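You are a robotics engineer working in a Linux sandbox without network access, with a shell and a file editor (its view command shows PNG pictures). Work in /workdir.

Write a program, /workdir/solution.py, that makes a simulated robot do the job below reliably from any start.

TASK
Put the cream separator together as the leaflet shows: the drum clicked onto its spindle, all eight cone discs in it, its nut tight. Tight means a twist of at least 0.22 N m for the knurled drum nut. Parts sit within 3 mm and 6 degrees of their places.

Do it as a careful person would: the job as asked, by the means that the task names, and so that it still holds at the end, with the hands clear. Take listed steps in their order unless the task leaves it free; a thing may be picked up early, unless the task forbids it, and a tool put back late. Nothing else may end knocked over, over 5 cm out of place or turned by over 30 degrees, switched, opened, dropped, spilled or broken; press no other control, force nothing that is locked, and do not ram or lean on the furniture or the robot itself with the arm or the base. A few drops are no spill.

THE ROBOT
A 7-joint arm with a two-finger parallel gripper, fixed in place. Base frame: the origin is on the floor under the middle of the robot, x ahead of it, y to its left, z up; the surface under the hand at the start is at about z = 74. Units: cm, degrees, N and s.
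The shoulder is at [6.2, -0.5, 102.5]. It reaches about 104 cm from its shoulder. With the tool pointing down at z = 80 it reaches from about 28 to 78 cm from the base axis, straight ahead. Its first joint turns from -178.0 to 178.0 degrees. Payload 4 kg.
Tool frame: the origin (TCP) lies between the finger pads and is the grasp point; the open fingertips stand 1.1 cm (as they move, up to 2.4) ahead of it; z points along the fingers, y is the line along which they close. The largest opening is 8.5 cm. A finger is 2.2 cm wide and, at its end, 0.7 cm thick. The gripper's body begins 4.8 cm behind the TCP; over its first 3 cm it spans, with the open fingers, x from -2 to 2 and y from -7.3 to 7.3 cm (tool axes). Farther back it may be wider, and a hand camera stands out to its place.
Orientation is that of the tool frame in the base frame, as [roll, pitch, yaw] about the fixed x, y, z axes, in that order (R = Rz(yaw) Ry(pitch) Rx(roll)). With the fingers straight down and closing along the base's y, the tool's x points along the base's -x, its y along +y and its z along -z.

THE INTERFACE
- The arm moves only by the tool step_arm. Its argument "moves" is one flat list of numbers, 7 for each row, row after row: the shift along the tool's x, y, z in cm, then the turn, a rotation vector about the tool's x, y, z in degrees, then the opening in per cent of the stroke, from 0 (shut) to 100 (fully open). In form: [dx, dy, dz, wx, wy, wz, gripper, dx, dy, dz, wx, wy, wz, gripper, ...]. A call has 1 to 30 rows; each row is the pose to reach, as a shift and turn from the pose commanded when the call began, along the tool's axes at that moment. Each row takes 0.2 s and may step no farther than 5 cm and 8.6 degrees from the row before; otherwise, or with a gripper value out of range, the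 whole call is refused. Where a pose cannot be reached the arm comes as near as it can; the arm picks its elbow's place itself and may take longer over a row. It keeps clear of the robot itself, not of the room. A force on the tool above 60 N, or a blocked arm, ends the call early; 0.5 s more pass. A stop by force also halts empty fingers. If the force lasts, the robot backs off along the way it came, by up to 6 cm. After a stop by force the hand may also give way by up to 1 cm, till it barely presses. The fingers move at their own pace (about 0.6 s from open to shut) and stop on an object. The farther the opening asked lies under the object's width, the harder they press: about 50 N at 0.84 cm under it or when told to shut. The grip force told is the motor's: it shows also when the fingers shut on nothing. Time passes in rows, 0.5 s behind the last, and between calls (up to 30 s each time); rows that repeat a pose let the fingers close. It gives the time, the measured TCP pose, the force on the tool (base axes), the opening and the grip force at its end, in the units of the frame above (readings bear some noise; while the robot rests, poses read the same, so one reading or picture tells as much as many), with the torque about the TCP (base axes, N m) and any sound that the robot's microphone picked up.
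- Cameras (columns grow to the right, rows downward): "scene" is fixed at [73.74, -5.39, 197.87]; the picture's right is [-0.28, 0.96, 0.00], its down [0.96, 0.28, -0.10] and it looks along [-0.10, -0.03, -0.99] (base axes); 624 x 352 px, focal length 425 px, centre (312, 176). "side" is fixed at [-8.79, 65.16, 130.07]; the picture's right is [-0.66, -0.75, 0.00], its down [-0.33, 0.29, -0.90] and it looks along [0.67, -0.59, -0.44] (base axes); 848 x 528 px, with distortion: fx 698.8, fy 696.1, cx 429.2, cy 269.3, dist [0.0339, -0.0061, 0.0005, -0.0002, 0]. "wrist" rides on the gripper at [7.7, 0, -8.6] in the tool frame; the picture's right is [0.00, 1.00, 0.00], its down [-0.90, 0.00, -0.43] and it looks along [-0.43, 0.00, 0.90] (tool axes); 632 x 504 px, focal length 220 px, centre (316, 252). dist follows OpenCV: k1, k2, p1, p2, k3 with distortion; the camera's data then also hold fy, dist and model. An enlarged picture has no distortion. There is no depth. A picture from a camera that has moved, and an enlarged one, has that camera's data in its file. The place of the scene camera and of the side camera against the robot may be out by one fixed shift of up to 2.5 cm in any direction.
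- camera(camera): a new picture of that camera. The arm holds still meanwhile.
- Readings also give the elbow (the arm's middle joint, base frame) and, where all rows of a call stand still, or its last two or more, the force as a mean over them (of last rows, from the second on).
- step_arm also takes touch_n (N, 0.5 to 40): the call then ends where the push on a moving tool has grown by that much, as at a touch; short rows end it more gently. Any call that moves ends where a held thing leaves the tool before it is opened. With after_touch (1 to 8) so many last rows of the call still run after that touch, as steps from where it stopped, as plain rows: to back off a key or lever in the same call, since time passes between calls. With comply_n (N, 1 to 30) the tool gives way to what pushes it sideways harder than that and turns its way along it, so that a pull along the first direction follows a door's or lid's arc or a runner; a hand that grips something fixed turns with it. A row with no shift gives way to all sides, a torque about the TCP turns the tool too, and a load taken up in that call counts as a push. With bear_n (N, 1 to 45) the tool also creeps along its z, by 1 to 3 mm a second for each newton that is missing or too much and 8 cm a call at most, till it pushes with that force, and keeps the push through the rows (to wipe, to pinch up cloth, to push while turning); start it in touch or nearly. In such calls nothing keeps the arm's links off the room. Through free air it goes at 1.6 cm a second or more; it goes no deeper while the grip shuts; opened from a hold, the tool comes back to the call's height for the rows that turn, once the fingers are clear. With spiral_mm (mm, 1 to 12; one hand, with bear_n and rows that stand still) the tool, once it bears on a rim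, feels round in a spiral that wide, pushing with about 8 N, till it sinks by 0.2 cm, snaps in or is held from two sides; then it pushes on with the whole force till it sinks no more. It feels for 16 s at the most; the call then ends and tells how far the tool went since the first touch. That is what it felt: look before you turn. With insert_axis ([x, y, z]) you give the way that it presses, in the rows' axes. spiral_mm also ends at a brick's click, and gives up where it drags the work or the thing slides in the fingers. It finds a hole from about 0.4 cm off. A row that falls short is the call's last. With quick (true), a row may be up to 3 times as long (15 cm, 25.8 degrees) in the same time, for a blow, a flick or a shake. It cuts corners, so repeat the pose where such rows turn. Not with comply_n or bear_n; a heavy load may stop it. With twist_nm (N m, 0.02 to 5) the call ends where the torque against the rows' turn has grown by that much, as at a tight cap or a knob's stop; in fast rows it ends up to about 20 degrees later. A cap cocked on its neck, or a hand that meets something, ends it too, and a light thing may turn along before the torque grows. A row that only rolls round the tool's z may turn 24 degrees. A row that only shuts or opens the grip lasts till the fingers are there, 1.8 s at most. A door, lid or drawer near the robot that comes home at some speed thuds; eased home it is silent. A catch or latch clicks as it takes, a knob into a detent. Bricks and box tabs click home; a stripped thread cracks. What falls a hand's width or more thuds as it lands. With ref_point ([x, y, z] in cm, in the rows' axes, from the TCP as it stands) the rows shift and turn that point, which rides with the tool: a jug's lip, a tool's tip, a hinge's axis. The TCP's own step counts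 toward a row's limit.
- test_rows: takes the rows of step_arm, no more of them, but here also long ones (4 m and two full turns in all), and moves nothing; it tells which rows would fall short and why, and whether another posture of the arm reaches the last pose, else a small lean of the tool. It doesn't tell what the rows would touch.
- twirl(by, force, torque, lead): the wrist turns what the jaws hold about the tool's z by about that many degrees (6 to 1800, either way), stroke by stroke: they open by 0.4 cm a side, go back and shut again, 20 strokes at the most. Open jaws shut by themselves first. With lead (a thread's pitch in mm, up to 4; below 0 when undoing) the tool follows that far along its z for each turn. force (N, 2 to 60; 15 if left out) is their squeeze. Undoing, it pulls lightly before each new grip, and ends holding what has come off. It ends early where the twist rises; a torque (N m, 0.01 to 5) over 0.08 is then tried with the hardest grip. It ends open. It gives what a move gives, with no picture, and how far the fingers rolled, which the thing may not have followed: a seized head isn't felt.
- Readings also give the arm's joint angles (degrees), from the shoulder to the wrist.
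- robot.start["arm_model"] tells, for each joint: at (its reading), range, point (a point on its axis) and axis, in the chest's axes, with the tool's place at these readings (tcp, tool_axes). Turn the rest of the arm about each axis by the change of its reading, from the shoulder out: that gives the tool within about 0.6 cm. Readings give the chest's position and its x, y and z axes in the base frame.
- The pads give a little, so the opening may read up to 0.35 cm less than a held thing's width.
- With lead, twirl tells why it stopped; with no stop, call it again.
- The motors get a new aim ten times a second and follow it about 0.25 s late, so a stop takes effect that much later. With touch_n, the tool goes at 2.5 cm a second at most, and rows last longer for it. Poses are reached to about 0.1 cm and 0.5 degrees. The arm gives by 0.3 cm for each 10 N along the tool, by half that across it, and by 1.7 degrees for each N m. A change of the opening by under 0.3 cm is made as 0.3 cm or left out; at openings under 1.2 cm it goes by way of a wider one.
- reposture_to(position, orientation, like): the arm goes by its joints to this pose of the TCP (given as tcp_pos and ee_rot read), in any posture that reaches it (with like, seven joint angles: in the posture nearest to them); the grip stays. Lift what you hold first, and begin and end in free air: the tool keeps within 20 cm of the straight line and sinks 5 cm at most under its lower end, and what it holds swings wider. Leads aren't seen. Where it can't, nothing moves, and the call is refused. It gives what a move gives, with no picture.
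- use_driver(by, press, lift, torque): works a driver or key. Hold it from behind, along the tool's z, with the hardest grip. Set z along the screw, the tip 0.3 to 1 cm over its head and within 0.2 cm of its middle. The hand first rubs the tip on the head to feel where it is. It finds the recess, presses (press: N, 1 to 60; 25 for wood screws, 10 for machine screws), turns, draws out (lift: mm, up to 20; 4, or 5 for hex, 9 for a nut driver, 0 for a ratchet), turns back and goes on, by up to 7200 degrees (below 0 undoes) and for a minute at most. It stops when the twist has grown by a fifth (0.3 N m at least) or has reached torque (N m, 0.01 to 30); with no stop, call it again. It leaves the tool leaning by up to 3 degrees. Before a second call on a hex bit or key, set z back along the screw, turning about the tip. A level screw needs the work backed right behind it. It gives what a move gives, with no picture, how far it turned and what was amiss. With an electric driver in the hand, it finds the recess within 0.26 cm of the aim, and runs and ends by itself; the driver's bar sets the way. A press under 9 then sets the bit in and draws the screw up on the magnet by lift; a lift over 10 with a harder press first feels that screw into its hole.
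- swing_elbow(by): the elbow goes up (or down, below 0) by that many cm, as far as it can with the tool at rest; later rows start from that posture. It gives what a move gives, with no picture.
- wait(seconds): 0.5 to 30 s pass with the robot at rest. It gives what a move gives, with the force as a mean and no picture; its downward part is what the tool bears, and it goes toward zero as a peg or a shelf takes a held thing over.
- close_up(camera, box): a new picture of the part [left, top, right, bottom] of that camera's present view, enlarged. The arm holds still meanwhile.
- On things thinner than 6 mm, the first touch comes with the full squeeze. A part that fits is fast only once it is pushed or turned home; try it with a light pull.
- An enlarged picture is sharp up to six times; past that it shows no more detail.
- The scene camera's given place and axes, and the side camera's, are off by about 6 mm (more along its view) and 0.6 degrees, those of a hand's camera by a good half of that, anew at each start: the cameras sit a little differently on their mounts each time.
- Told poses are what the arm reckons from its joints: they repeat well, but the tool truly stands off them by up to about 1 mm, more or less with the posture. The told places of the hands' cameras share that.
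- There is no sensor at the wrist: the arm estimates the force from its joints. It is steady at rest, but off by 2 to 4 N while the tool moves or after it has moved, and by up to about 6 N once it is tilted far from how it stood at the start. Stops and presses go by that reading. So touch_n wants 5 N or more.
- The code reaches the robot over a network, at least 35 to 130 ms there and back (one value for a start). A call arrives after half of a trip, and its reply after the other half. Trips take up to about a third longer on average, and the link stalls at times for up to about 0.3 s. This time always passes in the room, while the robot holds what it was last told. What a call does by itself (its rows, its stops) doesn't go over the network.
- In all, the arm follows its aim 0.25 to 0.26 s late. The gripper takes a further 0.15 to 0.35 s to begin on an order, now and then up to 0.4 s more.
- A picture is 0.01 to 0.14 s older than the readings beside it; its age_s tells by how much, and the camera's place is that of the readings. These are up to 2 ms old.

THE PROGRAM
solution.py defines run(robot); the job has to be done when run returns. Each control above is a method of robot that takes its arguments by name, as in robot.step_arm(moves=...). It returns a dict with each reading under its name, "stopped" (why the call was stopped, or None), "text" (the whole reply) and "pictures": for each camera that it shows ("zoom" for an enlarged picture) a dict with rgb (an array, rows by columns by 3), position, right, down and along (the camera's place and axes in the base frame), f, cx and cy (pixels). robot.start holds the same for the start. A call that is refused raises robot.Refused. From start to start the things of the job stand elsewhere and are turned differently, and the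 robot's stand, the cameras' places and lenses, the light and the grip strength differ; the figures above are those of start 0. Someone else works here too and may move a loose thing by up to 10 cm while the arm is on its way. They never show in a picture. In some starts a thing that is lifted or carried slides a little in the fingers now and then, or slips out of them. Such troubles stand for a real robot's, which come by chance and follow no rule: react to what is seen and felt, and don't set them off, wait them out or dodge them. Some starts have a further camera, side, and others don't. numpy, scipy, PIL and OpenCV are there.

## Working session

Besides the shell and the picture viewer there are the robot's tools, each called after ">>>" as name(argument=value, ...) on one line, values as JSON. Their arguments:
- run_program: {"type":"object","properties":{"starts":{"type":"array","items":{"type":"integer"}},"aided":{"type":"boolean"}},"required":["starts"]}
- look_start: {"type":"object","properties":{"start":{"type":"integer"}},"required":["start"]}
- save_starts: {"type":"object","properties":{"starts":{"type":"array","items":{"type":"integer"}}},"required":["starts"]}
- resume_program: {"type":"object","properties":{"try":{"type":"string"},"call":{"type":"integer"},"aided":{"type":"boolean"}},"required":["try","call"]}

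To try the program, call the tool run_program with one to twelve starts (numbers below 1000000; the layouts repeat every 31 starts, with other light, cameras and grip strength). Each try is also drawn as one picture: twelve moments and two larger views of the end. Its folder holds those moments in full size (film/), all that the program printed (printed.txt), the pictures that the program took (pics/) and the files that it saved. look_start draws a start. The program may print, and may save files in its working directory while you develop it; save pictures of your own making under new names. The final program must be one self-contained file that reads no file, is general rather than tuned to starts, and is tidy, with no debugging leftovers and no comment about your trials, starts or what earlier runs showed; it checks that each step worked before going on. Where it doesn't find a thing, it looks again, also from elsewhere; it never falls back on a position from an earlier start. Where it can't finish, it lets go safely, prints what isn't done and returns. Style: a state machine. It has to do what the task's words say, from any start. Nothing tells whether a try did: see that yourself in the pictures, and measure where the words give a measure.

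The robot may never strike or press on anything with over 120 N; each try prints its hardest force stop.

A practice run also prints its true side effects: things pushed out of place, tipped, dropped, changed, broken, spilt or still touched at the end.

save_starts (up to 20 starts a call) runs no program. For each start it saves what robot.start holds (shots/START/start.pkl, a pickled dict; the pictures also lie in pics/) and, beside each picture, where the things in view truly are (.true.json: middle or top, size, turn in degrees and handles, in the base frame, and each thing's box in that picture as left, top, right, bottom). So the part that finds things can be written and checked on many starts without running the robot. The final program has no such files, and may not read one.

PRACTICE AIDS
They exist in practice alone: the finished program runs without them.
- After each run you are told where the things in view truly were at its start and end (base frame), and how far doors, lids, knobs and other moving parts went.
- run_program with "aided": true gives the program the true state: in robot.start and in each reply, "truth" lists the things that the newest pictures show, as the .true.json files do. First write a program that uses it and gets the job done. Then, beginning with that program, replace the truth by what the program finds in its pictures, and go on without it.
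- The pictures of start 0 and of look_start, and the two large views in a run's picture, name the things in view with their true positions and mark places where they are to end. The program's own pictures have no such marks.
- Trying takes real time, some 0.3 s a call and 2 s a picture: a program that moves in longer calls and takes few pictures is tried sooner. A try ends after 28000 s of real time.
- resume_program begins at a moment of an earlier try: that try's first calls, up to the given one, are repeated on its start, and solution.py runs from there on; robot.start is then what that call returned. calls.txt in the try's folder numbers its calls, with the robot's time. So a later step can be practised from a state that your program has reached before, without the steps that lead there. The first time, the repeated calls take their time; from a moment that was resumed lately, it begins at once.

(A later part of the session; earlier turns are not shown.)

```bash
cd /workdir && ls && wc -l src/* && cat build.sh sab.sh && cat src/p1_shapes.py
```

```text
__pycache__
build.sh
cal0.npy
dev.py
drumax.npy
e1.py
e2.py
e3.py
e4.py
ed.py
ends.py
exp.py
lg.sh
lod.py
lodged_fits2.pkl
lodged_fits3.pkl
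m1.py
m2.py
m3.py
m4.py
m5.py
m6.py
meas.py
mkexp.py
mont.py
pics
rl.py
runs
sab.sh
scenes
scn.py
shots
show.py
sm.py
sm2.py
solution.py
solution_keep.py
src
src_ctx2
src_v19
src_v20
src_v21
src_v22
st.py
start0
t1.py
t10.py
t11.py
t12.py
t13.py
t14.py
t15.py
t16.py
t17.py
t18.py
t19.py
t2.py
t20.py
t21.py
t22.py
t23.py
t24.py
t25.py
t26.py
t27.py
t28.py
t29.py
t3.py
t30.py
t31.py
t32.py
t33.py
t34.py
t35.py
t36.py
t37.py
t38.py
t4.py
t5.py
t6.py
t7.py
t8.py
t9.py
v
    47 src/dev0.py
    28 src/dev1.py
   429 src/p1_shapes.py
   378 src/p2_vision.py
   349 src/p3_survey.py
   174 src/p4_arm.py
   242 src/p5_plan.py
   498 src/p6_job.py
   216 src/z_debug.py
  2361 total
#!/bin/bash
# ./build.sh [final]
cd /workdir
if [ "$1" = final ]; then cat src/p[1-9]*.py > solution.py; else cat src/p[1-9]*.py src/z_debug.py > solution.py; fi
python3 -m py_compile solution.py && wc -l solution.py
#!/bin/bash
# ./sab.sh "dict(group='A')"
cd /workdir; ./build.sh >/dev/null; sed -i "s|^#SABHOOK|SAB = $1|" solution.py; python3 -m py_compile solution.py && grep -n "^SAB =" solution.py
"""Assembles the cream separator as its leaflet shows.

Every part is a body of revolution. The hand camera finds the parts by their round edges, measures
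how each one sits in the fingers and checks where it ends up. Units: cm, degrees, N.
"""
import itertools
from contextlib import suppress
from dataclasses import dataclass, field, replace
from enum import Enum, auto
from functools import cached_property, lru_cache

import cv2
import numpy as np
from numpy.lib.stride_tricks import sliding_window_view
from scipy import ndimage
from scipy.spatial.transform import Rotation

TABLE = 74.0
FULL_OPENING = 8.52
UP = np.array([0.0, 0.0, 1.0])
DOWN = np.diag([-1.0, 1.0, -1.0])


class Setback(Exception):
    """A step did not work; it may be tried again."""


# ---------------------------------------------------------------- geometry

def about_z(angle):
    c, s = np.cos(np.radians(angle)), np.sin(np.radians(angle))
    return np.array([[c, -s, 0], [s, c, 0], [0, 0, 1.0]])


def about_y(angle):
    c, s = np.cos(np.radians(angle)), np.sin(np.radians(angle))
    return np.array([[c, 0, s], [0, 1.0, 0], [-s, 0, c]])


def turn(vector):
    return Rotation.from_rotvec(vector, degrees=True).as_matrix()


def turn_vector(matrix):
    return Rotation.from_matrix(matrix).as_rotvec(degrees=True)


def unit(vector):
    return vector / np.maximum(np.linalg.norm(vector, axis=-1, keepdims=True), 1e-9)


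def wrap(angle):
    return (angle + 180.0) % 360.0 - 180.0


def bearing(vector):
    return np.degrees(np.arctan2(vector[1], vector[0]))


def angle_between(a, b):
    return np.degrees(np.arccos(np.clip(a @ b, -1, 1)))


def swing(a, b):
    """The shortest turn that takes direction a to direction b."""
    return turn(unit(np.cross(a, b)) * angle_between(a, b))


def circle(radius, height, angles):
    angles = np.radians(angles)
    return np.stack([radius * np.cos(angles), radius * np.sin(angles), np.full(len(angles), height)], 1)


@dataclass(frozen=True, eq=False)
class Pose:
    R: np.ndarray
    p: np.ndarray

    def __mul__(self, other):
        return Pose(self.R @ other.R, self.R @ other.p + self.p)

    @property
    def axis(self):
        return self.R[:, 2]

    @property
    def tilt(self):
        return angle_between(self.axis, UP)

    def inverse(self):
        return Pose(self.R.T, -self.R.T @ self.p)

    def to_world(self, points):
        return np.asarray(points) @ self.R.T + self.p

    def to_local(self, points):
        return (np.asarray(points) - self.p) @ self.R

    def shifted(self, shift):
        return Pose(self.R, self.p + shift)

    def raised(self, height):
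        return self.shifted(height * UP)

    def spun(self, angle):
        return Pose(self.R @ about_z(angle), self.p)

    def about(self, point):
        """The same turn, made about a point."""
        return self.shifted(point - self.R @ point)

    def gap(self, other):
        """Distance and angle to another pose."""
        return np.linalg.norm(other.p - self.p), np.linalg.norm(turn_vector(self.R.T @ other.R))

    def toward(self, other, share):
        return Pose(self.R @ turn(share * turn_vector(self.R.T @ other.R)), self.p + share * (other.p - self.p))


def upright(x, y, z, yaw=0.0):
    return Pose(about_z(yaw), np.array([x, y, z], float))


# ---------------------------------------------------------------- the parts

@dataclass(eq=False)
class Block:
    """A box that stands on the level of its pose."""
    pose: Pose
    size: tuple

    def corners(self):
        return self.pose.to_world(np.array(list(itertools.product((-0.5, 0.5), (-0.5, 0.5), (0, 1)))) * self.size)

    @property
    def top(self):
        return self.corners()[:, 2].max()

    def long_edges(self):
        """Points on the two upper edges that run along its x."""
        return self.pose.to_world(np.array(list(itertools.product(np.arange(-0.48, 0.5, 0.25 / self.size[0]), (-0.5, 0.5), [1]))) * self.size)

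    def distance(self, points):
        beyond = np.abs(self.pose.to_local(points) - self.size[2] / 2 * UP) - np.array(self.size) / 2
        return np.linalg.norm(np.maximum(beyond, 0), axis=-1) + np.minimum(beyond.max(-1), 0)


@dataclass(frozen=True)
class Grip:
    """Where the pads take a part: across it, or by its wall at a radius."""
    height: float           # of the place of contact over the part's foot
    width: float
    bite: float             # how far the fingertips reach past that place
    squeeze: float = 1.0    # how far under the width the jaws are driven
    radius: float = 0.0
    gap: float = 0.6        # between the part and each open finger
    corner: float = 0.0     # how far that place lies off the middle of a leaning pad, toward its lower corner
    leans: tuple = (0, 8, 16, 24, 32, 40)
    cost: float = 0.0       # more for a grip that is only a makeshift

    @property
    def open(self):
        return min(self.width + 2 * self.gap, FULL_OPENING)


@dataclass(eq=False)
class Nose:
    """What tells a part's heading: points that show a colour, and points beside them that do not."""
    colour: str
    on: np.ndarray
    beside: np.ndarray


@dataclass(eq=False)
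class Shape:
    """A body of revolution, in (radius, height) pairs from the middle of its foot."""
    name: str
    outline: list                                  # its section
    marks: list = field(default_factory=list)      # the round edges that show best from above
    rims: list = field(default_factory=list)       # further round edges
    flanks: list = field(default_factory=list)     # straight sides, whose silhouettes show
    colour: str = 'steel'
    patch: tuple = (0.0, 0.0)                      # a circle that shows the colour
    grips: list = field(default_factory=list)
    blocks: list = field(default_factory=list)     # what sticks out of it
    nose: Nose = None

    CELL = 0.04
    BORDER = 3.0

    def __post_init__(self):
        section = np.array(self.outline, float)
        self.radius, self.height = section.max(0)
        cells = np.zeros((int((self.height + 2 * self.BORDER) / self.CELL),
                          int((self.radius + self.BORDER) / self.CELL)), np.uint8)
        cv2.fillPoly(cells, [np.round((section + [0, self.BORDER]) / self.CELL).astype(np.int32)], 1)
        self.field = self.CELL * (ndimage.distance_transform_edt(cells == 0) - ndimage.distance_transform_edt(cells))
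        self.skin = np.concatenate([circle(r, z, np.arange(0, 360, 30 if r > 2 else 90)) for r, z in self.hull()]
                                   + [block.corners() for block in self.blocks])
        rows, cols = np.nonzero(cells)
        self.weight_height = np.average(rows, weights=cols) * self.CELL - self.BORDER
        self.foot = max(r for r, z in self.outline if z == 0)
        self.toppling = np.degrees(np.arctan2(self.foot, self.weight_height))
        self.reversible = np.allclose(sorted(self.outline), sorted((r, self.height - z) for r, z in self.outline))
        self.lying = self.tilt_on_its_side()

    @staticmethod
    def hull_sides(points):
        corners = cv2.convexHull(np.float32(points))[:, 0]
        return zip(corners, np.roll(corners, -1, 0))

    def hull(self):
        """Points round the section, 2 cm apart at most."""
        return [a + (b - a) * share for a, b in self.hull_sides(self.outline)
                for share in np.arange(0, 1, 1 / np.ceil(np.linalg.norm(b - a) / 2))]

    def tilt_on_its_side(self):
        """The tilt at which it lies most firmly on its side, or None."""
        margin, tilt = max(
            (min((weight - a) @ unit(b - a), (weight - b) @ unit(a - b)), 90 - np.degrees(np.arctan((b - a)[0] / (b - a)[1])))
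            for a, b in self.hull_sides(self.outline + [(0, 0), (0, self.height)])
            for weight in [np.array([0, self.weight_height])] if a[1] != b[1] and min(a[0], b[0]) > 0)
        return tilt if margin > 0.3 else None

    def rests(self):
        """The poses in which it can rest on a level at z = 0: upright, on its side and upside down."""
        tilts = [0] + [self.lying] * (self.lying is not None) + [180] * (not self.reversible)
        turns = [about_y(tilt) @ about_z(180) for tilt in tilts]
        return [Pose(R, -(self.skin @ R[2]).min() * UP) for R in turns]

    def attitudes(self, step):
        """Turns that point its axis in all directions, about so many degrees apart."""
        tilts = np.linspace(0, 180, 2 * int(90 / step) + 1)
        return [about_z(yaw) @ about_y(tilt) for tilt in tilts[tilts < (91 if self.reversible else 181)]
                for yaw in np.linspace(0, 360, int(360 * np.sin(np.radians(tilt)) / step) + 1, endpoint=False)]

    @cached_property
    def traced(self):
        """The same shape, with all its corners and sides as edges."""
        sides = [sorted(side, key=lambda end: end[1]) for side in zip(self.outline, self.outline[1:])]
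        return replace(self, marks=[corner for corner in self.outline if corner[0]], rims=[],
                       flanks=[(a, b) for a, b in sides if b[1] - a[1] > 0.5])

    def surface(self, spacing):
        """Points all over it, about so far apart."""
        section = [a + (b - a) * share for a, b in zip(np.array(self.outline), np.roll(self.outline, -1, 0))
                   for share in np.arange(0, 1, 1 / np.ceil(np.linalg.norm(b - a) / spacing))]
        return np.concatenate([circle(r, z, np.linspace(0, 360, int(6.3 * r / spacing) + 4)) for r, z in section])

    def distance(self, points):
        """Signed distance of points, given in the part's frame, from its surface."""
        rows = (points[..., 2] + self.BORDER) / self.CELL
        cols = np.hypot(points[..., 0], points[..., 1]) / self.CELL
        near_rows = np.clip(rows, 0, self.field.shape[0] - 1)
        near_cols = np.minimum(cols, self.field.shape[1] - 1)
        beyond = self.CELL * np.hypot(rows - near_rows, cols - near_cols)
        distance = self.field[np.rint(near_rows).astype(int), np.rint(near_cols).astype(int)] + 0.9 * beyond
        return np.min([distance] + [block.distance(points) for block in self.blocks], axis=0)


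def leans(least, most):
    return tuple(range(least, most + 1, 8))


def seat_lip(top):
    """The stepped rim of a stacking part, from its outer wall over to its inner wall."""
    return [(6.05, top - 0.9), (6.72, top - 0.9), (6.72, top), (6.42, top), (6.26, top - 0.28),
            (6.26, top - 0.8), (5.7, top - 0.8)]


def channel(colour, floor):
    """A spout's channel, as an obstacle and as a sign of its heading."""
    def strips(*sides):
        return np.array([(x, y, floor + 0.6) for x in np.arange(7.5, 10.3, 0.4) for y in sides])
    return dict(blocks=[Block(upright(8.3, 0, floor), (4.6, 2.0, 1.2))],
                nose=Nose(colour, strips(-0.9, -0.6, -0.2, 0.2, 0.6, 0.9), strips(-2, -1.6, -1.3, 1.3, 1.6, 2)))


def cone_disc(top):
    return [(0.86, top), (1.24, top), (1.38, top - 0.14), (1.38, 1.72), (2.72, 0.35), (2.72, 0), (2.3, 0), (0.86, 1.5)]


def rim_grips(cost):
    """Grips across a disc's rim for a tool that leans far; the shallow ones reach it where it has lodged."""
    return [Grip(0.17, 5.44, 0.5, squeeze=0.9, leans=leans(52, 180), cost=cost),
            Grip(0.17, 5.44, 0.1, squeeze=0.9, leans=leans(20, 180), cost=cost + 4),
            Grip(0.17, 5.4, -0.25, squeeze=0.9, leans=leans(20, 124), cost=cost + 6),
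            Grip(0.17, 5.06, -1.0, squeeze=0.9, leans=leans(76, 108), cost=cost + 9)]


HOUSING = Shape(
    'housing',
    [(0, 0), (7.55, 0), (7.55, 1), (6.8, 6), (6.8, 10.32), (6.42, 10.32), (6.26, 10.05), (6.26, 9.5), (5.6, 9.5),
     (5.6, 6), (1.1, 6), (1.1, 6.28), (0.5, 6.28), (0.5, 7.72), (0.36, 7.86), (0, 7.86)],
    marks=[(6.8, 10.32), (5.6, 9.5), (1.1, 6.28)], rims=[(0.36, 7.86)], colour='ivory', patch=(5.9, 9.5),
    blocks=[Block(upright(0, 0, 0, 90), (18.8, 2.3, 0.6))],
    nose=Nose('red', *(np.concatenate([circle(6.85, z, angles) for z in (6.9, 7.3, 7.7, 8.1)])
                       for angles in (np.arange(-37, 38, 2), np.r_[-57:-38:2, 39:58:2]))))
DRUM = Shape(
    'drum base',
    [(0, 1.9), (0.5, 1.9), (0.5, 0.08), (1.38, 0.08), (1.38, 1.8), (3.18, 1.8), (3.18, 0), (3.55, 0), (3.55, 2.4),
     (2.8, 2.4), (2.8, 2.8), (2.3, 2.8), (1.16, 4.5), (0.78, 4.5), (0.78, 11.7), (0.58, 11.7), (0.58, 12.48),
     (0.48, 12.6), (0, 12.6)],
    marks=[(3.54, 2.39), (2.81, 2.79), (2.29, 2.77), (1.16, 4.5)],
    rims=[(3.53, 0.06), (3.18, 0.05), (1.38, 0.08), (0.78, 11.7), (0.48, 12.6)],
    flanks=[((3.54, 0), (3.54, 2.4)), ((2.29, 2.77), (1.16, 4.5)), ((0.78, 4.5), (0.78, 11.7))], patch=(3.2, 2.4),
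    grips=[Grip(8.5, 1.56, 1.5, leans=leans(0, 16)), Grip(7.2, 1.56, 1.0, leans=leans(26, 106)),
           Grip(6.2, 1.56, 0.8, gap=0.5, leans=leans(50, 106), cost=1)])
RING = Shape(
    'rubber ring', [(2.98, 0), (3.55, 0), (3.55, 0.5), (2.98, 0.5)],
    marks=[(3.55, 0.5), (2.98, 0.5)], rims=[(3.55, 0), (2.98, 0)], colour='red', patch=(3.27, 0.5),
    grips=[Grip(0.25, 0.75, 0.4, radius=3.24, gap=0.35, corner=0.5, leans=(36, 40, 44)),
           Grip(0.32, 0.7, 0.2, radius=3.26, gap=0.35, leans=leans(0, 24), cost=2),
           Grip(0.32, 0.7, 0.15, radius=3.26, gap=0.35, corner=0.75, leans=leans(16, 48), cost=3)])
DISC = Shape(
    'cone disc', cone_disc(2.2),
    marks=[(0.86, 2.2), (1.23, 2.18), (2.7, 0.35)], rims=[(2.7, 0)], flanks=[((2.7, 0.35), (1.38, 1.72))],
    patch=(1.9, 1.2),
    grips=[Grip(0.17, 5.44, 0.55, squeeze=0.9), Grip(1.9, 2.76, 0.2, squeeze=0.7, leans=leans(0, 16), cost=2),
           Grip(1.95, 2.76, 0.2, squeeze=0.7, corner=0.7, leans=leans(24, 48), cost=5), *rim_grips(cost=1)])
NECKED = Shape(
    'necked disc', cone_disc(3.7),
    marks=[(0.86, 3.7), (1.26, 3.68), (2.72, 0.33)], rims=[(2.72, 0)],
    flanks=[((2.72, 0.35), (1.38, 1.72)), ((1.38, 1.72), (1.38, 3.56))], colour='red', patch=(2.1, 1.0),
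    grips=[Grip(2.8, 2.76, 0.8, squeeze=0.5), Grip(3.0, 2.76, 0.4, squeeze=0.5, leans=leans(48, 112), cost=1),
           *rim_grips(cost=2)])
HOOD = Shape(
    'drum hood', [(3.1, 0), (3.4, 0), (3.4, 5.3), (1.8, 7.48), (1.8, 8.8), (1.48, 8.8), (1.48, 7.2), (3.1, 5.1)],
    marks=[(1.8, 8.8), (1.48, 8.8), (3.4, 5.3)], rims=[(1.8, 7.48), (3.4, 0)],
    flanks=[((3.4, 0), (3.4, 5.3)), ((3.4, 5.3), (1.8, 7.48))], patch=(1.64, 8.8),
    grips=[Grip(8.2, 3.6, 0.55), Grip(4.0, 6.8, 0.9, leans=leans(36, 180), cost=1)])
NUT = Shape(
    'drum nut', [(0.75, 0), (1.9, 0), (1.9, 1.28), (0.64, 1.28), (0.64, 0.11)],
    marks=[(1.9, 1.28), (0.64, 1.28)], rims=[(1.9, 0), (0.75, 0)], colour='brass', patch=(1.3, 1.28),
    grips=[Grip(0.75, 3.8, 0.5), Grip(0.53, 3.8, 0.5, leans=(180,)), Grip(0.64, 3.8, 0.4, leans=leans(26, 154), cost=1),
           Grip(0.7, 3.8, 0.4, corner=0.55, leans=leans(34, 58), cost=1),
           Grip(0.58, 3.8, 0.4, corner=-0.55, leans=leans(122, 146), cost=1)])
MILK = Shape(
    'milk spout', [(5.7, 0), (6.05, 0)] + seat_lip(8.4) + [(5.7, 5.5), (2.28, 7.4), (2.28, 7.1), (5.7, 5.2)],
    marks=[(6.72, 8.4), (5.7, 7.6), (2.28, 7.4)], rims=[(6.05, 0), (5.7, 0)], flanks=[((6.05, 0), (6.05, 7.5))],
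    colour='blue', patch=(3.6, 6.7), **channel('blue', 5.3),
    grips=[Grip(7.6, 1.02, 0.9, radius=6.21, leans=leans(0, 64)),
           Grip(1.0, 0.55, 1.2, radius=5.85, leans=leans(116, 180), cost=2)])
CREAM = Shape(
    'cream spout', [(2.28, 0), (6.05, 0)] + seat_lip(3.6) + [(5.7, 0.3), (2.28, 0.3)],
    marks=[(6.72, 3.6), (5.7, 2.8), (2.28, 0.28)], rims=[(6.05, 0)], colour='yellow', patch=(3.6, 0.3),
    grips=[Grip(2.8, 1.02, 1.3, radius=6.21, leans=leans(0, 56))], **channel('yellow', 0.9))
CHAMBER = Shape(
    'float chamber',
    [(0, 0), (6.05, 0)] + seat_lip(3.8) + [(5.7, 0.3), (2.94, 0.3), (2.94, 1), (2.66, 1), (2.66, 0.3), (0, 0.3)],
    marks=[(6.72, 3.8), (6.08, 3.02), (2.94, 1)], rims=[(2.66, 1), (6.05, 0)], colour='white', patch=(4.0, 0.3),
    grips=[Grip(3.0, 1.02, 1.3, radius=6.21, leans=leans(0, 56))])
FLOAT = Shape(
    'float', [(0, 0), (2.2, 0), (2.4, 0.2), (2.4, 2), (2.2, 2.2), (0, 2.2)],
    marks=[(2.4, 2.0)], rims=[(2.2, 2.2), (2.4, 0.2)], flanks=[((2.4, 0.2), (2.4, 2))],
    colour='orange', patch=(1.2, 2.2),
    grips=[Grip(1.5, 4.8, 0.5, squeeze=0.4), Grip(1.3, 4.8, 0.4, squeeze=0.4, leans=leans(26, 90), cost=1)])
TANK = Shape(
    'milk tank',
    [(0, 0), (6.05, 0), (6.05, 1), (8.22, 4), (8.22, 8.5), (7.92, 8.5), (7.92, 4.09), (5.82, 1.17), (5.8, 0.3),
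     (1.03, 0.3), (1.03, 1.95), (0.79, 2.04), (0.6, 1.7), (0.6, 0.3), (0, 0.3)],
    marks=[(8.22, 8.48), (7.92, 8.47), (1.03, 1.92)], rims=[(7.92, 4.09), (5.82, 1.17), (0.79, 2.04)],
    colour='white', patch=(3.0, 0.3), grips=[Grip(7.2, 0.5, 1.8, radius=8.05, gap=0.8, leans=leans(0, 64))])
PLUG = Shape(
    'plug', [(0, 0), (0.4, 0), (0.52, 0.2), (0.52, 7), (1.1, 7), (1.1, 9.02), (0.9, 9.2), (0, 9.2)],
    marks=[(1.1, 9.02)], rims=[(0.9, 9.2), (1.1, 7)], flanks=[((1.1, 7), (1.1, 9.02)), ((0.52, 2.4), (0.52, 7))],
    colour='green', patch=(0.45, 9.2),
    grips=[Grip(8.1, 2.2, 1.1), Grip(8.0, 2.2, 0.25, gap=0.45, leans=leans(28, 116), cost=2),
           *(Grip(height, 1.04, 0.3, gap=0.35, leans=leans(68, 116), cost=3) for height in (5.6, 4.2, 2.8))])

# The heights over the table at which the parts stand on the board.
BOARD_TOP = 0.8
BOARD_MARGIN = 3.85     # round the middles of the outer racks
ON_BOARD = {RING: 1.8, DISC: 2.0, NECKED: 2.0, PLUG: BOARD_TOP}
PEG = Shape('peg', [(0, 0), (1.23, 0), (1.23, 3.65), (0.78, 3.65), (0.78, 4.3), (0, 4.3)])
PLUG_HOLDER = Shape('plug holder', [(0, 0), (1.2, 0), (1.2, 3), (0, 3)])
RAIL, RAIL_OFFSET = (7.7, 0.5, 1.8), 1.75
TABLE_WIDTH = 130.0
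IVORY = np.array([1.04, 1.0, 0.96])     # the housing's colour, without its brightness
LEAFLET_WIDTH, LEAFLET_LENGTH, LEAFLET_LEAN = 42.4, 30.6, 30.0


@dataclass(eq=False)
class Body:
    """A part in a place. A spout's channel and the housing's label lie along its x."""
    shape: Shape
    pose: Pose

    @property
    def middle(self):
        return self.pose.to_world([0, 0, self.shape.height / 2])

    @property
    def top(self):
        return self.pose.to_world(self.shape.skin)[:, 2].max()

    def distance(self, points):
        return self.shape.distance(self.pose.to_local(points))


# ---------------------------------------------------------------- the hand

def fingertip(opening):
    """How far the fingertips stand ahead of the TCP."""
    return np.sqrt(5.75 ** 2 - (3.7 - (FULL_OPENING - opening) / 2) ** 2) - 3.3


@lru_cache(maxsize=64)
def hand_balls(opening):
    """The fingers and the rest of the hand, as two arrays of balls (x, y, z, radius) in the tool frame."""
    tip, half = fingertip(opening), opening / 2
    crank = np.radians(40.06 - 6.9) - np.arcsin((half - 0.56) / 5.75)
    crank_end = np.array([3.06 + 3.17 * np.cos(crank), -8.35 + 3.17 * np.sin(crank)])
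    knuckle, heel = np.array([half + 2.3, tip - 5.0]), np.array([half + 0.76, tip - 4.45])
    fingers, rest = [], []
    for side in (-1, 1):
        for x, back in itertools.product((-0.75, 0, 0.75), (0.35, 1.0, 1.7, 2.4, 3.1)):
            fingers.append((x, side * (half + 0.35), tip - back, 0.35))
            fingers.append((x, side * (half + 0.3 + 0.2 * back), tip - back, 0.35))
        for a, b, wide, radius in ((crank_end, knuckle, 0.6, 0.75), (knuckle, heel, 0.6, 0.75),
                                   (heel, np.array([1.32, -7.75]), 1.35, 0.55)):
            for x, (y, z) in itertools.product((-wide, wide), np.linspace(a, b, 5)):
                rest.append((x, side * y, z, radius))
    rest += [(0, y, -6.4, 1.6) for y in (-1.5, 0, 1.5)]
    rest += [(*point, 1.3) for point in circle(2.6, -9.1, np.arange(0, 360, 45))]
    rest += [(0, 0, z, 4.2) for z in np.arange(-12.5, -29, -3)] + [(0, y, -31, 4.6) for y in (-2, 2)]
    rest += [(-4.4, y, z, 1.4) for y in (-0.7, 0.7) for z in (-9.5, -11, -12.5)]
    rest += [(8.5, 0, -9.9, 2.1), (5.6, 0, -11.6, 0.9)] + [(6.4, y, -16, 2.0) for y in (-3, 0, 3)]
    return np.array(fingers), np.array(rest)
```

```bash
cd /workdir && cat src/p2_vision.py
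```

```text
# ---------------------------------------------------------------- pictures

def told_camera(data):
    left, _, right = np.linalg.svd(np.array([data['right'], data['down'], data['along']], float).T)
    return Pose(left @ right, np.array(data['position'], float))


def tool_pose(reply):
    return Pose(Rotation.from_euler('xyz', reply['ee_rot'], degrees=True).as_matrix(), np.array(reply['tcp_pos'], float))


class Mount:
    """Where the hand camera sits on the tool: as told, and how far it truly stands off that."""

    def __init__(self, reading, picture):
        self.told = tool_pose(reading).inverse() * told_camera(picture)
        self.error = Pose(np.eye(3), np.zeros(3))
        self.gains = np.ones(3, np.float32)     # what takes the cast out of its colours

    @property
    def pose(self):
        return self.told * self.error


class Picture:
    """A picture of the hand camera."""

    def __init__(self, data, mount, opening):
        self.mount = mount
        self.hand = told_camera(data) * mount.told.inverse()
        self.rgb = np.asarray(data['rgb'])[..., :3]
        self.smooth = cv2.GaussianBlur(self.rgb.astype(np.float32), (0, 0), 1.0)
        self.f = data['f']
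        self.centre = np.array([data['cx'], data['cy']]) - 0.5
        self.size = np.array(self.rgb.shape[1::-1])
        self.free = self.free_of_hand(opening)

    @property
    def camera(self):
        return self.hand * self.mount.pose

    def pixels(self, seen):
        return self.centre + self.f * seen[..., :2] / np.maximum(seen[..., 2:], 0.1)

    def project(self, points):
        return self.pixels(self.camera.to_local(points))

    def scale(self, point):
        """Pixels for each cm at a point."""
        return self.f / max(self.camera.to_local(point)[2], 5.0)

    def free_of_hand(self, opening):
        """The mask of the pixels that the fingers leave free."""
        free = np.ones(self.rgb.shape[:2], np.uint8)
        balls = np.concatenate(hand_balls(opening))
        balls = np.concatenate([balls[balls[:, 2] > -8], [(0, y, -6.5, 1.5) for y in np.arange(-6, 6.1)]])
        seen = self.mount.pose.to_local(balls[:, :3])
        for pixel, depth, radius in zip(self.pixels(seen), seen[:, 2], balls[:, 3]):
            if depth > 1:
                cv2.circle(free, tuple(int(v) for v in pixel), int(self.f * (radius + 0.22) / depth) + 1, 0, -1)
        free[:3], free[-3:], free[:, :3], free[:, -3:] = 0, 0, 0, 0
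        return free

    def shows(self, pixels):
        return self.lookup(self.free, pixels) > 0

    def lookup(self, image, pixels):
        at = np.clip(np.rint(pixels), 0, self.size - 1).astype(int)
        return image[at[..., 1], at[..., 0]]

    def sample(self, pixels):
        """Colours at a two-dimensional array of pixel positions."""
        pixels = pixels.astype(np.float32)
        return cv2.remap(self.smooth, pixels[..., 0], pixels[..., 1], cv2.INTER_LINEAR, borderMode=cv2.BORDER_REPLICATE)

    def colours(self, pixels):
        return self.sample(pixels) * self.mount.gains

    def unhidden(self, points, bodies):
        """Which of the points are in view, with the bodies in the way."""
        return self.shows(self.project(points)) & in_sight(points, self.camera.p, bodies)


def in_sight(points, eye, bodies):
    """Which of the points none of the bodies hides from an eye."""
    seen = np.ones(len(points), bool)
    rays = points[:, None] + unit(eye - points)[:, None] * (0.2 * 1.09 ** np.arange(52))[:, None]
    for body in bodies:
        if np.linalg.norm(rays[::4, ::4] - body.middle, axis=2).min() < body.shape.radius + body.shape.height:
            seen &= body.distance(rays).min(1) > -0.07
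    return seen


def edge_field(image, floor):
    """Edge strength (0 to 1) and direction, as the cosine and sine of twice its angle."""
    gx, gy = (cv2.Sobel(image, cv2.CV_32F, *order, scale=0.125) for order in ((1, 0), (0, 1)))
    xx, yy, xy = (gx * gx).sum(2), (gy * gy).sum(2), (gx * gy).sum(2)
    total = xx + yy + floor ** 2
    return (xx - yy) / total, 2 * xy / total


def model_edges(body, eye, spacing=0.25):
    """Points on a body's round edges and silhouettes as seen from the point eye, and their directions."""
    shape, points, directions = body.shape, [], []
    for radius, height in shape.marks + shape.rims:
        count = int(np.clip(2 * np.pi * radius / spacing, 5 / spacing, 80))
        angles = np.arange(count) * 360 / count
        points.append(circle(radius, height, angles))
        directions.append(circle(1, 0, angles + 90))
    local = body.pose.to_local(eye)
    for (r0, z0), (r1, z1) in shape.flanks:
        cosine = (r0 + (r1 - r0) * (local[2] - z0) / (z1 - z0)) / max(np.hypot(*local[:2]), 1e-6)
        if abs(cosine) < 0.95:
            sides = bearing(local) + np.degrees(np.arccos(cosine)) * np.array([-1, 1])
            for a, b in zip(circle(r0, z0, sides), circle(r1, z1, sides)):
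                shares = np.linspace(0.1, 0.9, max(2, round((z1 - z0) / spacing)))
                points.append(a + shares[:, None] * (b - a))
                directions.append(np.tile(unit(b - a), (len(shares), 1)))
    return body.pose.to_world(np.concatenate(points)), np.concatenate(directions) @ body.pose.R.T


def edge_normals(picture, points, directions):
    along = unit(picture.project(points + 0.01 * directions) - picture.project(points))
    return along[..., ::-1] * [1, -1]


def visible_edges(picture, body, others=(), spacing=0.25):
    """The model's edge points that are in view, with their normals in the picture."""
    points, directions = model_edges(body, picture.camera.p, spacing)
    seen = picture.unhidden(points, [body, *others])
    return points[seen], edge_normals(picture, points, directions)[seen]


def in_view(picture, body, others):
    """The share of a body's main edges that the picture should show."""
    points = body.pose.to_world(np.concatenate([circle(*mark, np.arange(0, 360, 20)) for mark in body.shape.marks]))
    return picture.unhidden(points, others).mean()


def find_edges(picture, points, normals, reach):
    """The offset in pixels of the likeliest edge along each normal, and its weight (0 to 1)."""
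    steps = np.arange(-np.ceil(reach) - 2, np.ceil(reach) + 2.1, 0.5)
    lines = picture.project(points)[:, None] + steps[:, None] * normals[:, None]
    aside = 1.5 * (normals[:, ::-1] * [1, -1])[:, None]
    colours = (picture.sample(lines - aside) + picture.sample(lines) + picture.sample(lines + aside)) / 3
    slope = np.linalg.norm(colours[:, 2:] - colours[:, :-2], axis=2)
    before, here, after = slope[:, :-2], slope[:, 1:-1], slope[:, 2:]
    peak = (here >= before) & (here > after) & (here > 1.5)
    strength = here / (here + 6)
    best = np.argmax(peak * strength * np.exp(-(steps[2:-2] / (reach + 1)) ** 2), axis=1)
    at = np.arange(len(points)), best
    fine = 0.25 * (before[at] - after[at]) / np.minimum(before[at] - 2 * here[at] + after[at], -1e-6)
    return steps[2:-2][best] + np.clip(fine, -0.25, 0.25), peak[at] * strength[at]


@dataclass
class Fit:
    body: Body
    support: float      # the share of the model's edges that the pictures bear out
    count: int          # how many edge points were in view
    quality: float      # how sharply and how closely they do so, less where there are few


def fit(body, pictures, slack, others=(), reach=0.4, free_mount=False):
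    """Moves a body until its edges lie on those of the pictures.

    slack tells how far it may be off: along its x, y and z, and about its x and y.
    With free_mount the camera's place on the tool is corrected as well.
    """
    first, mount = body.pose, pictures[0].mount
    pivot = Pose(np.eye(3), np.array([0, 0, np.mean([z for _, z in body.shape.marks])]))
    first_error = mount.error
    spread = np.array([*slack, *([0.5] * 3 + [0.6] * 3 if free_mount else [])], float)

    def poses(state):
        pose = first * pivot * Pose(turn([*state[3:5], 0]), state[:3]) * pivot.inverse()
        return pose, first_error * Pose(turn(state[8:]), state[5:8]) if free_mount else first_error

    state = np.zeros(len(spread))
    for width in np.geomspace(reach, 0.05, 6):
        pose, mount.error = poses(state)
        body = Body(body.shape, pose)
        found = []
        for picture in pictures:
            points, normals = visible_edges(picture, body, others)
            if len(points) >= 8:
                scale = picture.scale(body.middle)
                offsets, weights = find_edges(picture, points, normals, max(2.0, width * scale))
                targets = picture.project(points) + offsets[:, None] * normals
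                found.append((picture, pose.to_local(points), normals, targets, weights, max(scale, 15.0)))
        if not found:
            return Fit(body, 0.0, 0, 0.0)

        def misses(trial):
            trial_pose, error = poses(trial)
            return np.concatenate([
                ((picture.pixels((picture.hand * mount.told * error).to_local(trial_pose.to_world(local))) - targets)
                 * normals).sum(1) / scale for picture, local, normals, targets, _, scale in found])

        weights = np.concatenate([entry[4] for entry in found])
        for _ in range(3):
            miss = misses(state)
            slopes = np.stack([(misses(state + step) - miss) / 1e-3 for step in 1e-3 * np.eye(len(state))], 1)
            trust = weights / (1 + (miss / (0.5 * width)) ** 2) / (0.1 + width) ** 2
            state -= np.linalg.solve(slopes.T @ (trust[:, None] * slopes) + np.diag(spread ** -2),
                                     slopes.T @ (trust * miss) + state / spread ** 2)
    miss = np.abs(misses(state))
    pose, mount.error = poses(state)
    return Fit(Body(body.shape, pose), np.mean((miss < 0.06) & (weights > 0.25)), len(miss),
               np.sum(weights * np.exp(-(miss / 0.05) ** 2)) / (len(miss) + 10))


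def agreement(picture, points, normals, blur):
    """How well the picture shows edges with these normals at the points, give or take so many cm."""
    cosine, sine = blurred_field(picture, blur * picture.scale(points.reshape(-1, 3).mean(0)))
    pixels, nx, ny = picture.project(points), normals[..., 0], normals[..., 1]
    return picture.lookup(cosine, pixels) * (nx * nx - ny * ny) + picture.lookup(sine, pixels) * 2 * nx * ny


def shift_scores(body, pictures, shifts, others, blur):
    """How well a body's edges show (0 to 1) at each of the shifts."""
    total, count = np.zeros(len(shifts)), 0
    for picture in pictures:
        points, normals = visible_edges(picture, body, others, spacing=0.5)
        if len(points) >= 8:
            total += agreement(picture, points + shifts[:, None], normals, blur).sum(1)
            count += len(points)
    return total / max(count, 1)


def best_shift(body, pictures, shifts, others=(), blur=0.12):
    """A body at the shift at which its edges show best, and its score."""
    scores = shift_scores(body, pictures, shifts, others, blur)
    return Body(body.shape, body.pose.shifted(shifts[np.argmax(scores)])), scores.max()


def likeliest(trials, pictures, others, blur, count):
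    """The best few guesses from pairs of a body and the shifts at which it is tried."""
    guesses = []
    for body, shifts in trials:
        scores = shift_scores(body, pictures, shifts, others, blur)
        for _ in range(3):
            best = np.argmax(scores)
            guesses.append((scores[best], Body(body.shape, body.pose.shifted(shifts[best]))))
            scores[np.linalg.norm(shifts - shifts[best], axis=1) < 3 * blur] = -1
    return distinct(guesses, 3 * blur, count)


def distinct(guesses, apart, count):
    """The best few bodies from pairs of a score and a body, no more than two of them in one place."""
    chosen = []
    for _, guess in sorted(guesses, key=lambda entry: -entry[0]):
        if len(chosen) < count and sum(np.linalg.norm(guess.middle - other.middle) < apart for other in chosen) < 2:
            chosen.append(guess)
    return chosen


class Space:
    """A box of cells round a place, in which a part is tried in every pose in which it would touch something."""

    def __init__(self, shape, point, reach, things):
        self.shape = shape
        self.size = np.hypot(shape.radius, shape.height / 2)
        self.blur = 0.1 + 0.04 * self.size
        self.cell = 1.3 * self.blur
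        self.margin = int(self.size / self.cell) + 2
        column = np.linspace([*point[:2], TABLE], [*point[:2], TABLE + 33], 12)
        things = [thing for thing in things if thing.distance(column).min() < 1.4 * reach + self.size]
        self.bodies = [thing for thing in things if isinstance(thing, Body)]
        low = np.array([*(point[:2] - reach), TABLE])
        high = np.array([*(point[:2] + reach), max([TABLE + BOARD_TOP] + [body.top for body in self.bodies]) + self.size])
        axes = (np.arange(a - self.margin * self.cell, b + self.margin * self.cell, self.cell) for a, b in zip(low, high))
        self.cells = np.stack(np.meshgrid(*axes, indexing='ij'), -1)
        gaps = np.min([self.cells[..., 2] - TABLE] + [thing.distance(self.cells) for thing in things], axis=0)
        self.gaps = sliding_window_view(np.int8(np.clip(10 * gaps / self.cell, -99, 99)), np.array(gaps.shape) - 2 * self.margin)
        self.middle = np.array([*point[:2], max(point[2], TABLE + self.size / 2)])

    def steps(self, points):
        return np.rint((points - self.middle) / self.cell).astype(int)

    def evidence(self, picture):
        """How well each cell shows an edge that may be the part's, for each of eight directions in the picture."""
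        scale = picture.scale(self.middle)
        cosine, sine = blurred_field(picture, self.blur * scale)
        ways = np.float32([(x * cosine + y * sine) / np.maximum(1, np.hypot(cosine, sine))
                           for x, y, _ in circle(1, 0, np.arange(0, 360, 45))])
        brush = cv2.getStructuringElement(cv2.MORPH_ELLIPSE, (2 * int((self.blur + 0.25) * scale) + 1,) * 2)
        known = np.zeros(ways.shape, np.uint8)
        for body in self.bodies:
            points, normals = visible_edges(picture, Body(body.shape.traced, body.pose), self.bodies)
            cols, rows = np.rint(picture.project(points)).astype(int).T
            known[(way_of(normals) + [[-1], [0], [1]]) % 8, rows, cols] = 1
        ways *= 1 - 0.85 * (ways > 0) * np.float32([cv2.dilate(way, brush) for way in known])
        if self.shape.colour != 'steel':
            ways *= 0.2 + 0.8 * cv2.dilate(np.float32(has_colour(picture.smooth * picture.mount.gains, self.shape.colour)), brush)
        pixels = picture.project(self.cells)
        return np.array([picture.lookup(way, pixels).ravel() for way in ways])

    def spread_edges(self, picture, body):
        """A body's edge points and their normals, thinned out where the picture shows them crowded."""
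        points, normals = visible_edges(picture, body, spacing=1.5 * self.cell)
        squares = np.floor(picture.project(points) / (1.7 * self.cell * picture.scale(self.middle))) @ [1, 1000]
        kept = np.unique(squares[::-1], return_index=True)[1]
        return points[::-1][kept], normals[::-1][kept]

    def guesses(self, pictures, count):
        """The poses whose edges the pictures show best."""
        shape, cells = self.shape, self.cells.reshape(-1, 3)
        strides = np.array([np.prod(self.cells.shape[1:3]), self.cells.shape[2], 1])
        evidence, surface, found = [self.evidence(picture) for picture in pictures], shape.surface(2.5 * self.cell), []
        for R in shape.attitudes(np.degrees(2.2 * self.blur / self.size)):
            body = Body(shape, Pose(R, self.middle - shape.height / 2 * R[:, 2]))
            least = self.gaps[tuple(self.steps(body.pose.to_world(surface)).T + self.margin)].min(0)
            places = (np.argwhere((least > -13) & (least < 6)) + self.margin) @ strides
            scores, seen = np.zeros(len(places)), 1
            for picture, volumes in zip(pictures, evidence):
                points, normals = self.spread_edges(picture, body)
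                scores += volumes.take((way_of(normals) * len(cells) + self.steps(points) @ strides)[:, None] + places).sum(0)
                seen += len(points)
            for _ in range(3 * bool(len(places))):
                best = cells[places[np.argmax(scores)]]
                found.append((scores.max() / np.sqrt(seen), Body(shape, body.pose.shifted(best - self.middle))))
                scores[np.linalg.norm(cells[places] - best, axis=1) < self.size / 2] = -1
        return distinct(found, self.size / 3, count)


def way_of(normals):
    """The number of the nearest of eight directions."""
    return np.rint(np.arctan2(normals[:, 1], normals[:, 0]) * 8 / np.pi).astype(int) % 8


def best_fits(guesses, pictures, slack, others=(), reach=0.3):
    """The fits that start from the guesses, the best first."""
    fits = sorted((fit(guess, pictures, slack, others, reach) for guess in guesses), key=lambda found: -found.quality)
    fits[:2] = [max(found, fit(found.body, pictures, slack, others, 0.2), key=lambda entry: entry.quality) for found in fits[:2]]
    return sorted(fits, key=lambda found: -found.quality)


def line_up(body, pictures):
    """Shifts a body, and the camera across its view, so that several pictures roughly agree on the body's place."""
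    mount, rows, shifts = pictures[0].mount, [], []
    for picture in pictures:
        camera = picture.camera
        sight = body.middle - camera.p
        across = camera.R[:2, :2] - np.outer(sight[:2], camera.R[2, :2]) / sight[2]
        rows.append(np.c_[np.eye(2), -across])
        shifts.append((best_shift(body, [picture], level_shifts(3.0, 0.12))[0].pose.p - body.pose.p)[:2])
    solution = np.linalg.lstsq(np.concatenate(rows), np.concatenate(shifts), rcond=None)[0]
    mount.error = mount.error * upright(*solution[2:], 0)
    return Body(body.shape, body.pose.shifted([*solution[:2], 0]))


def fit_with_mount(body, pictures):
    """The fit of an upright body to several views of it, together with the camera's true place on the tool."""
    mount, trials = pictures[0].mount, []
    for depth in np.arange(-2.0, 2.1, 0.5):
        mount.error = upright(0, 0, depth)
        found = fit(line_up(body, pictures), pictures, (1, 1, 0.1, 0.01, 0.01), free_mount=True)
        trials.append((found, mount.error))
    found, mount.error = max(trials, key=lambda trial: trial[0].quality)
    return fit(found.body, pictures, (1, 1, 0.05, 0.01, 0.01), reach=0.2, free_mount=True)


def blurred_field(picture, width):
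    """The picture's edge field, spread over so many pixels."""
    width = max(1, int(round(width)))
    cache = picture.__dict__.setdefault('fields', {})
    if width not in cache:
        parts = edge_field(picture.smooth, 3.0)
        cache[width] = [cv2.GaussianBlur(part, (0, 0), width) * picture.free * max(1.0, width / 2) for part in parts]
    return cache[width]


def level_shifts(reach, step):
    steps = np.arange(-reach, reach + step / 2, step)
    return np.array([(x, y, 0.0) for x in steps for y in steps if np.hypot(x, y) <= reach + step / 2])
```

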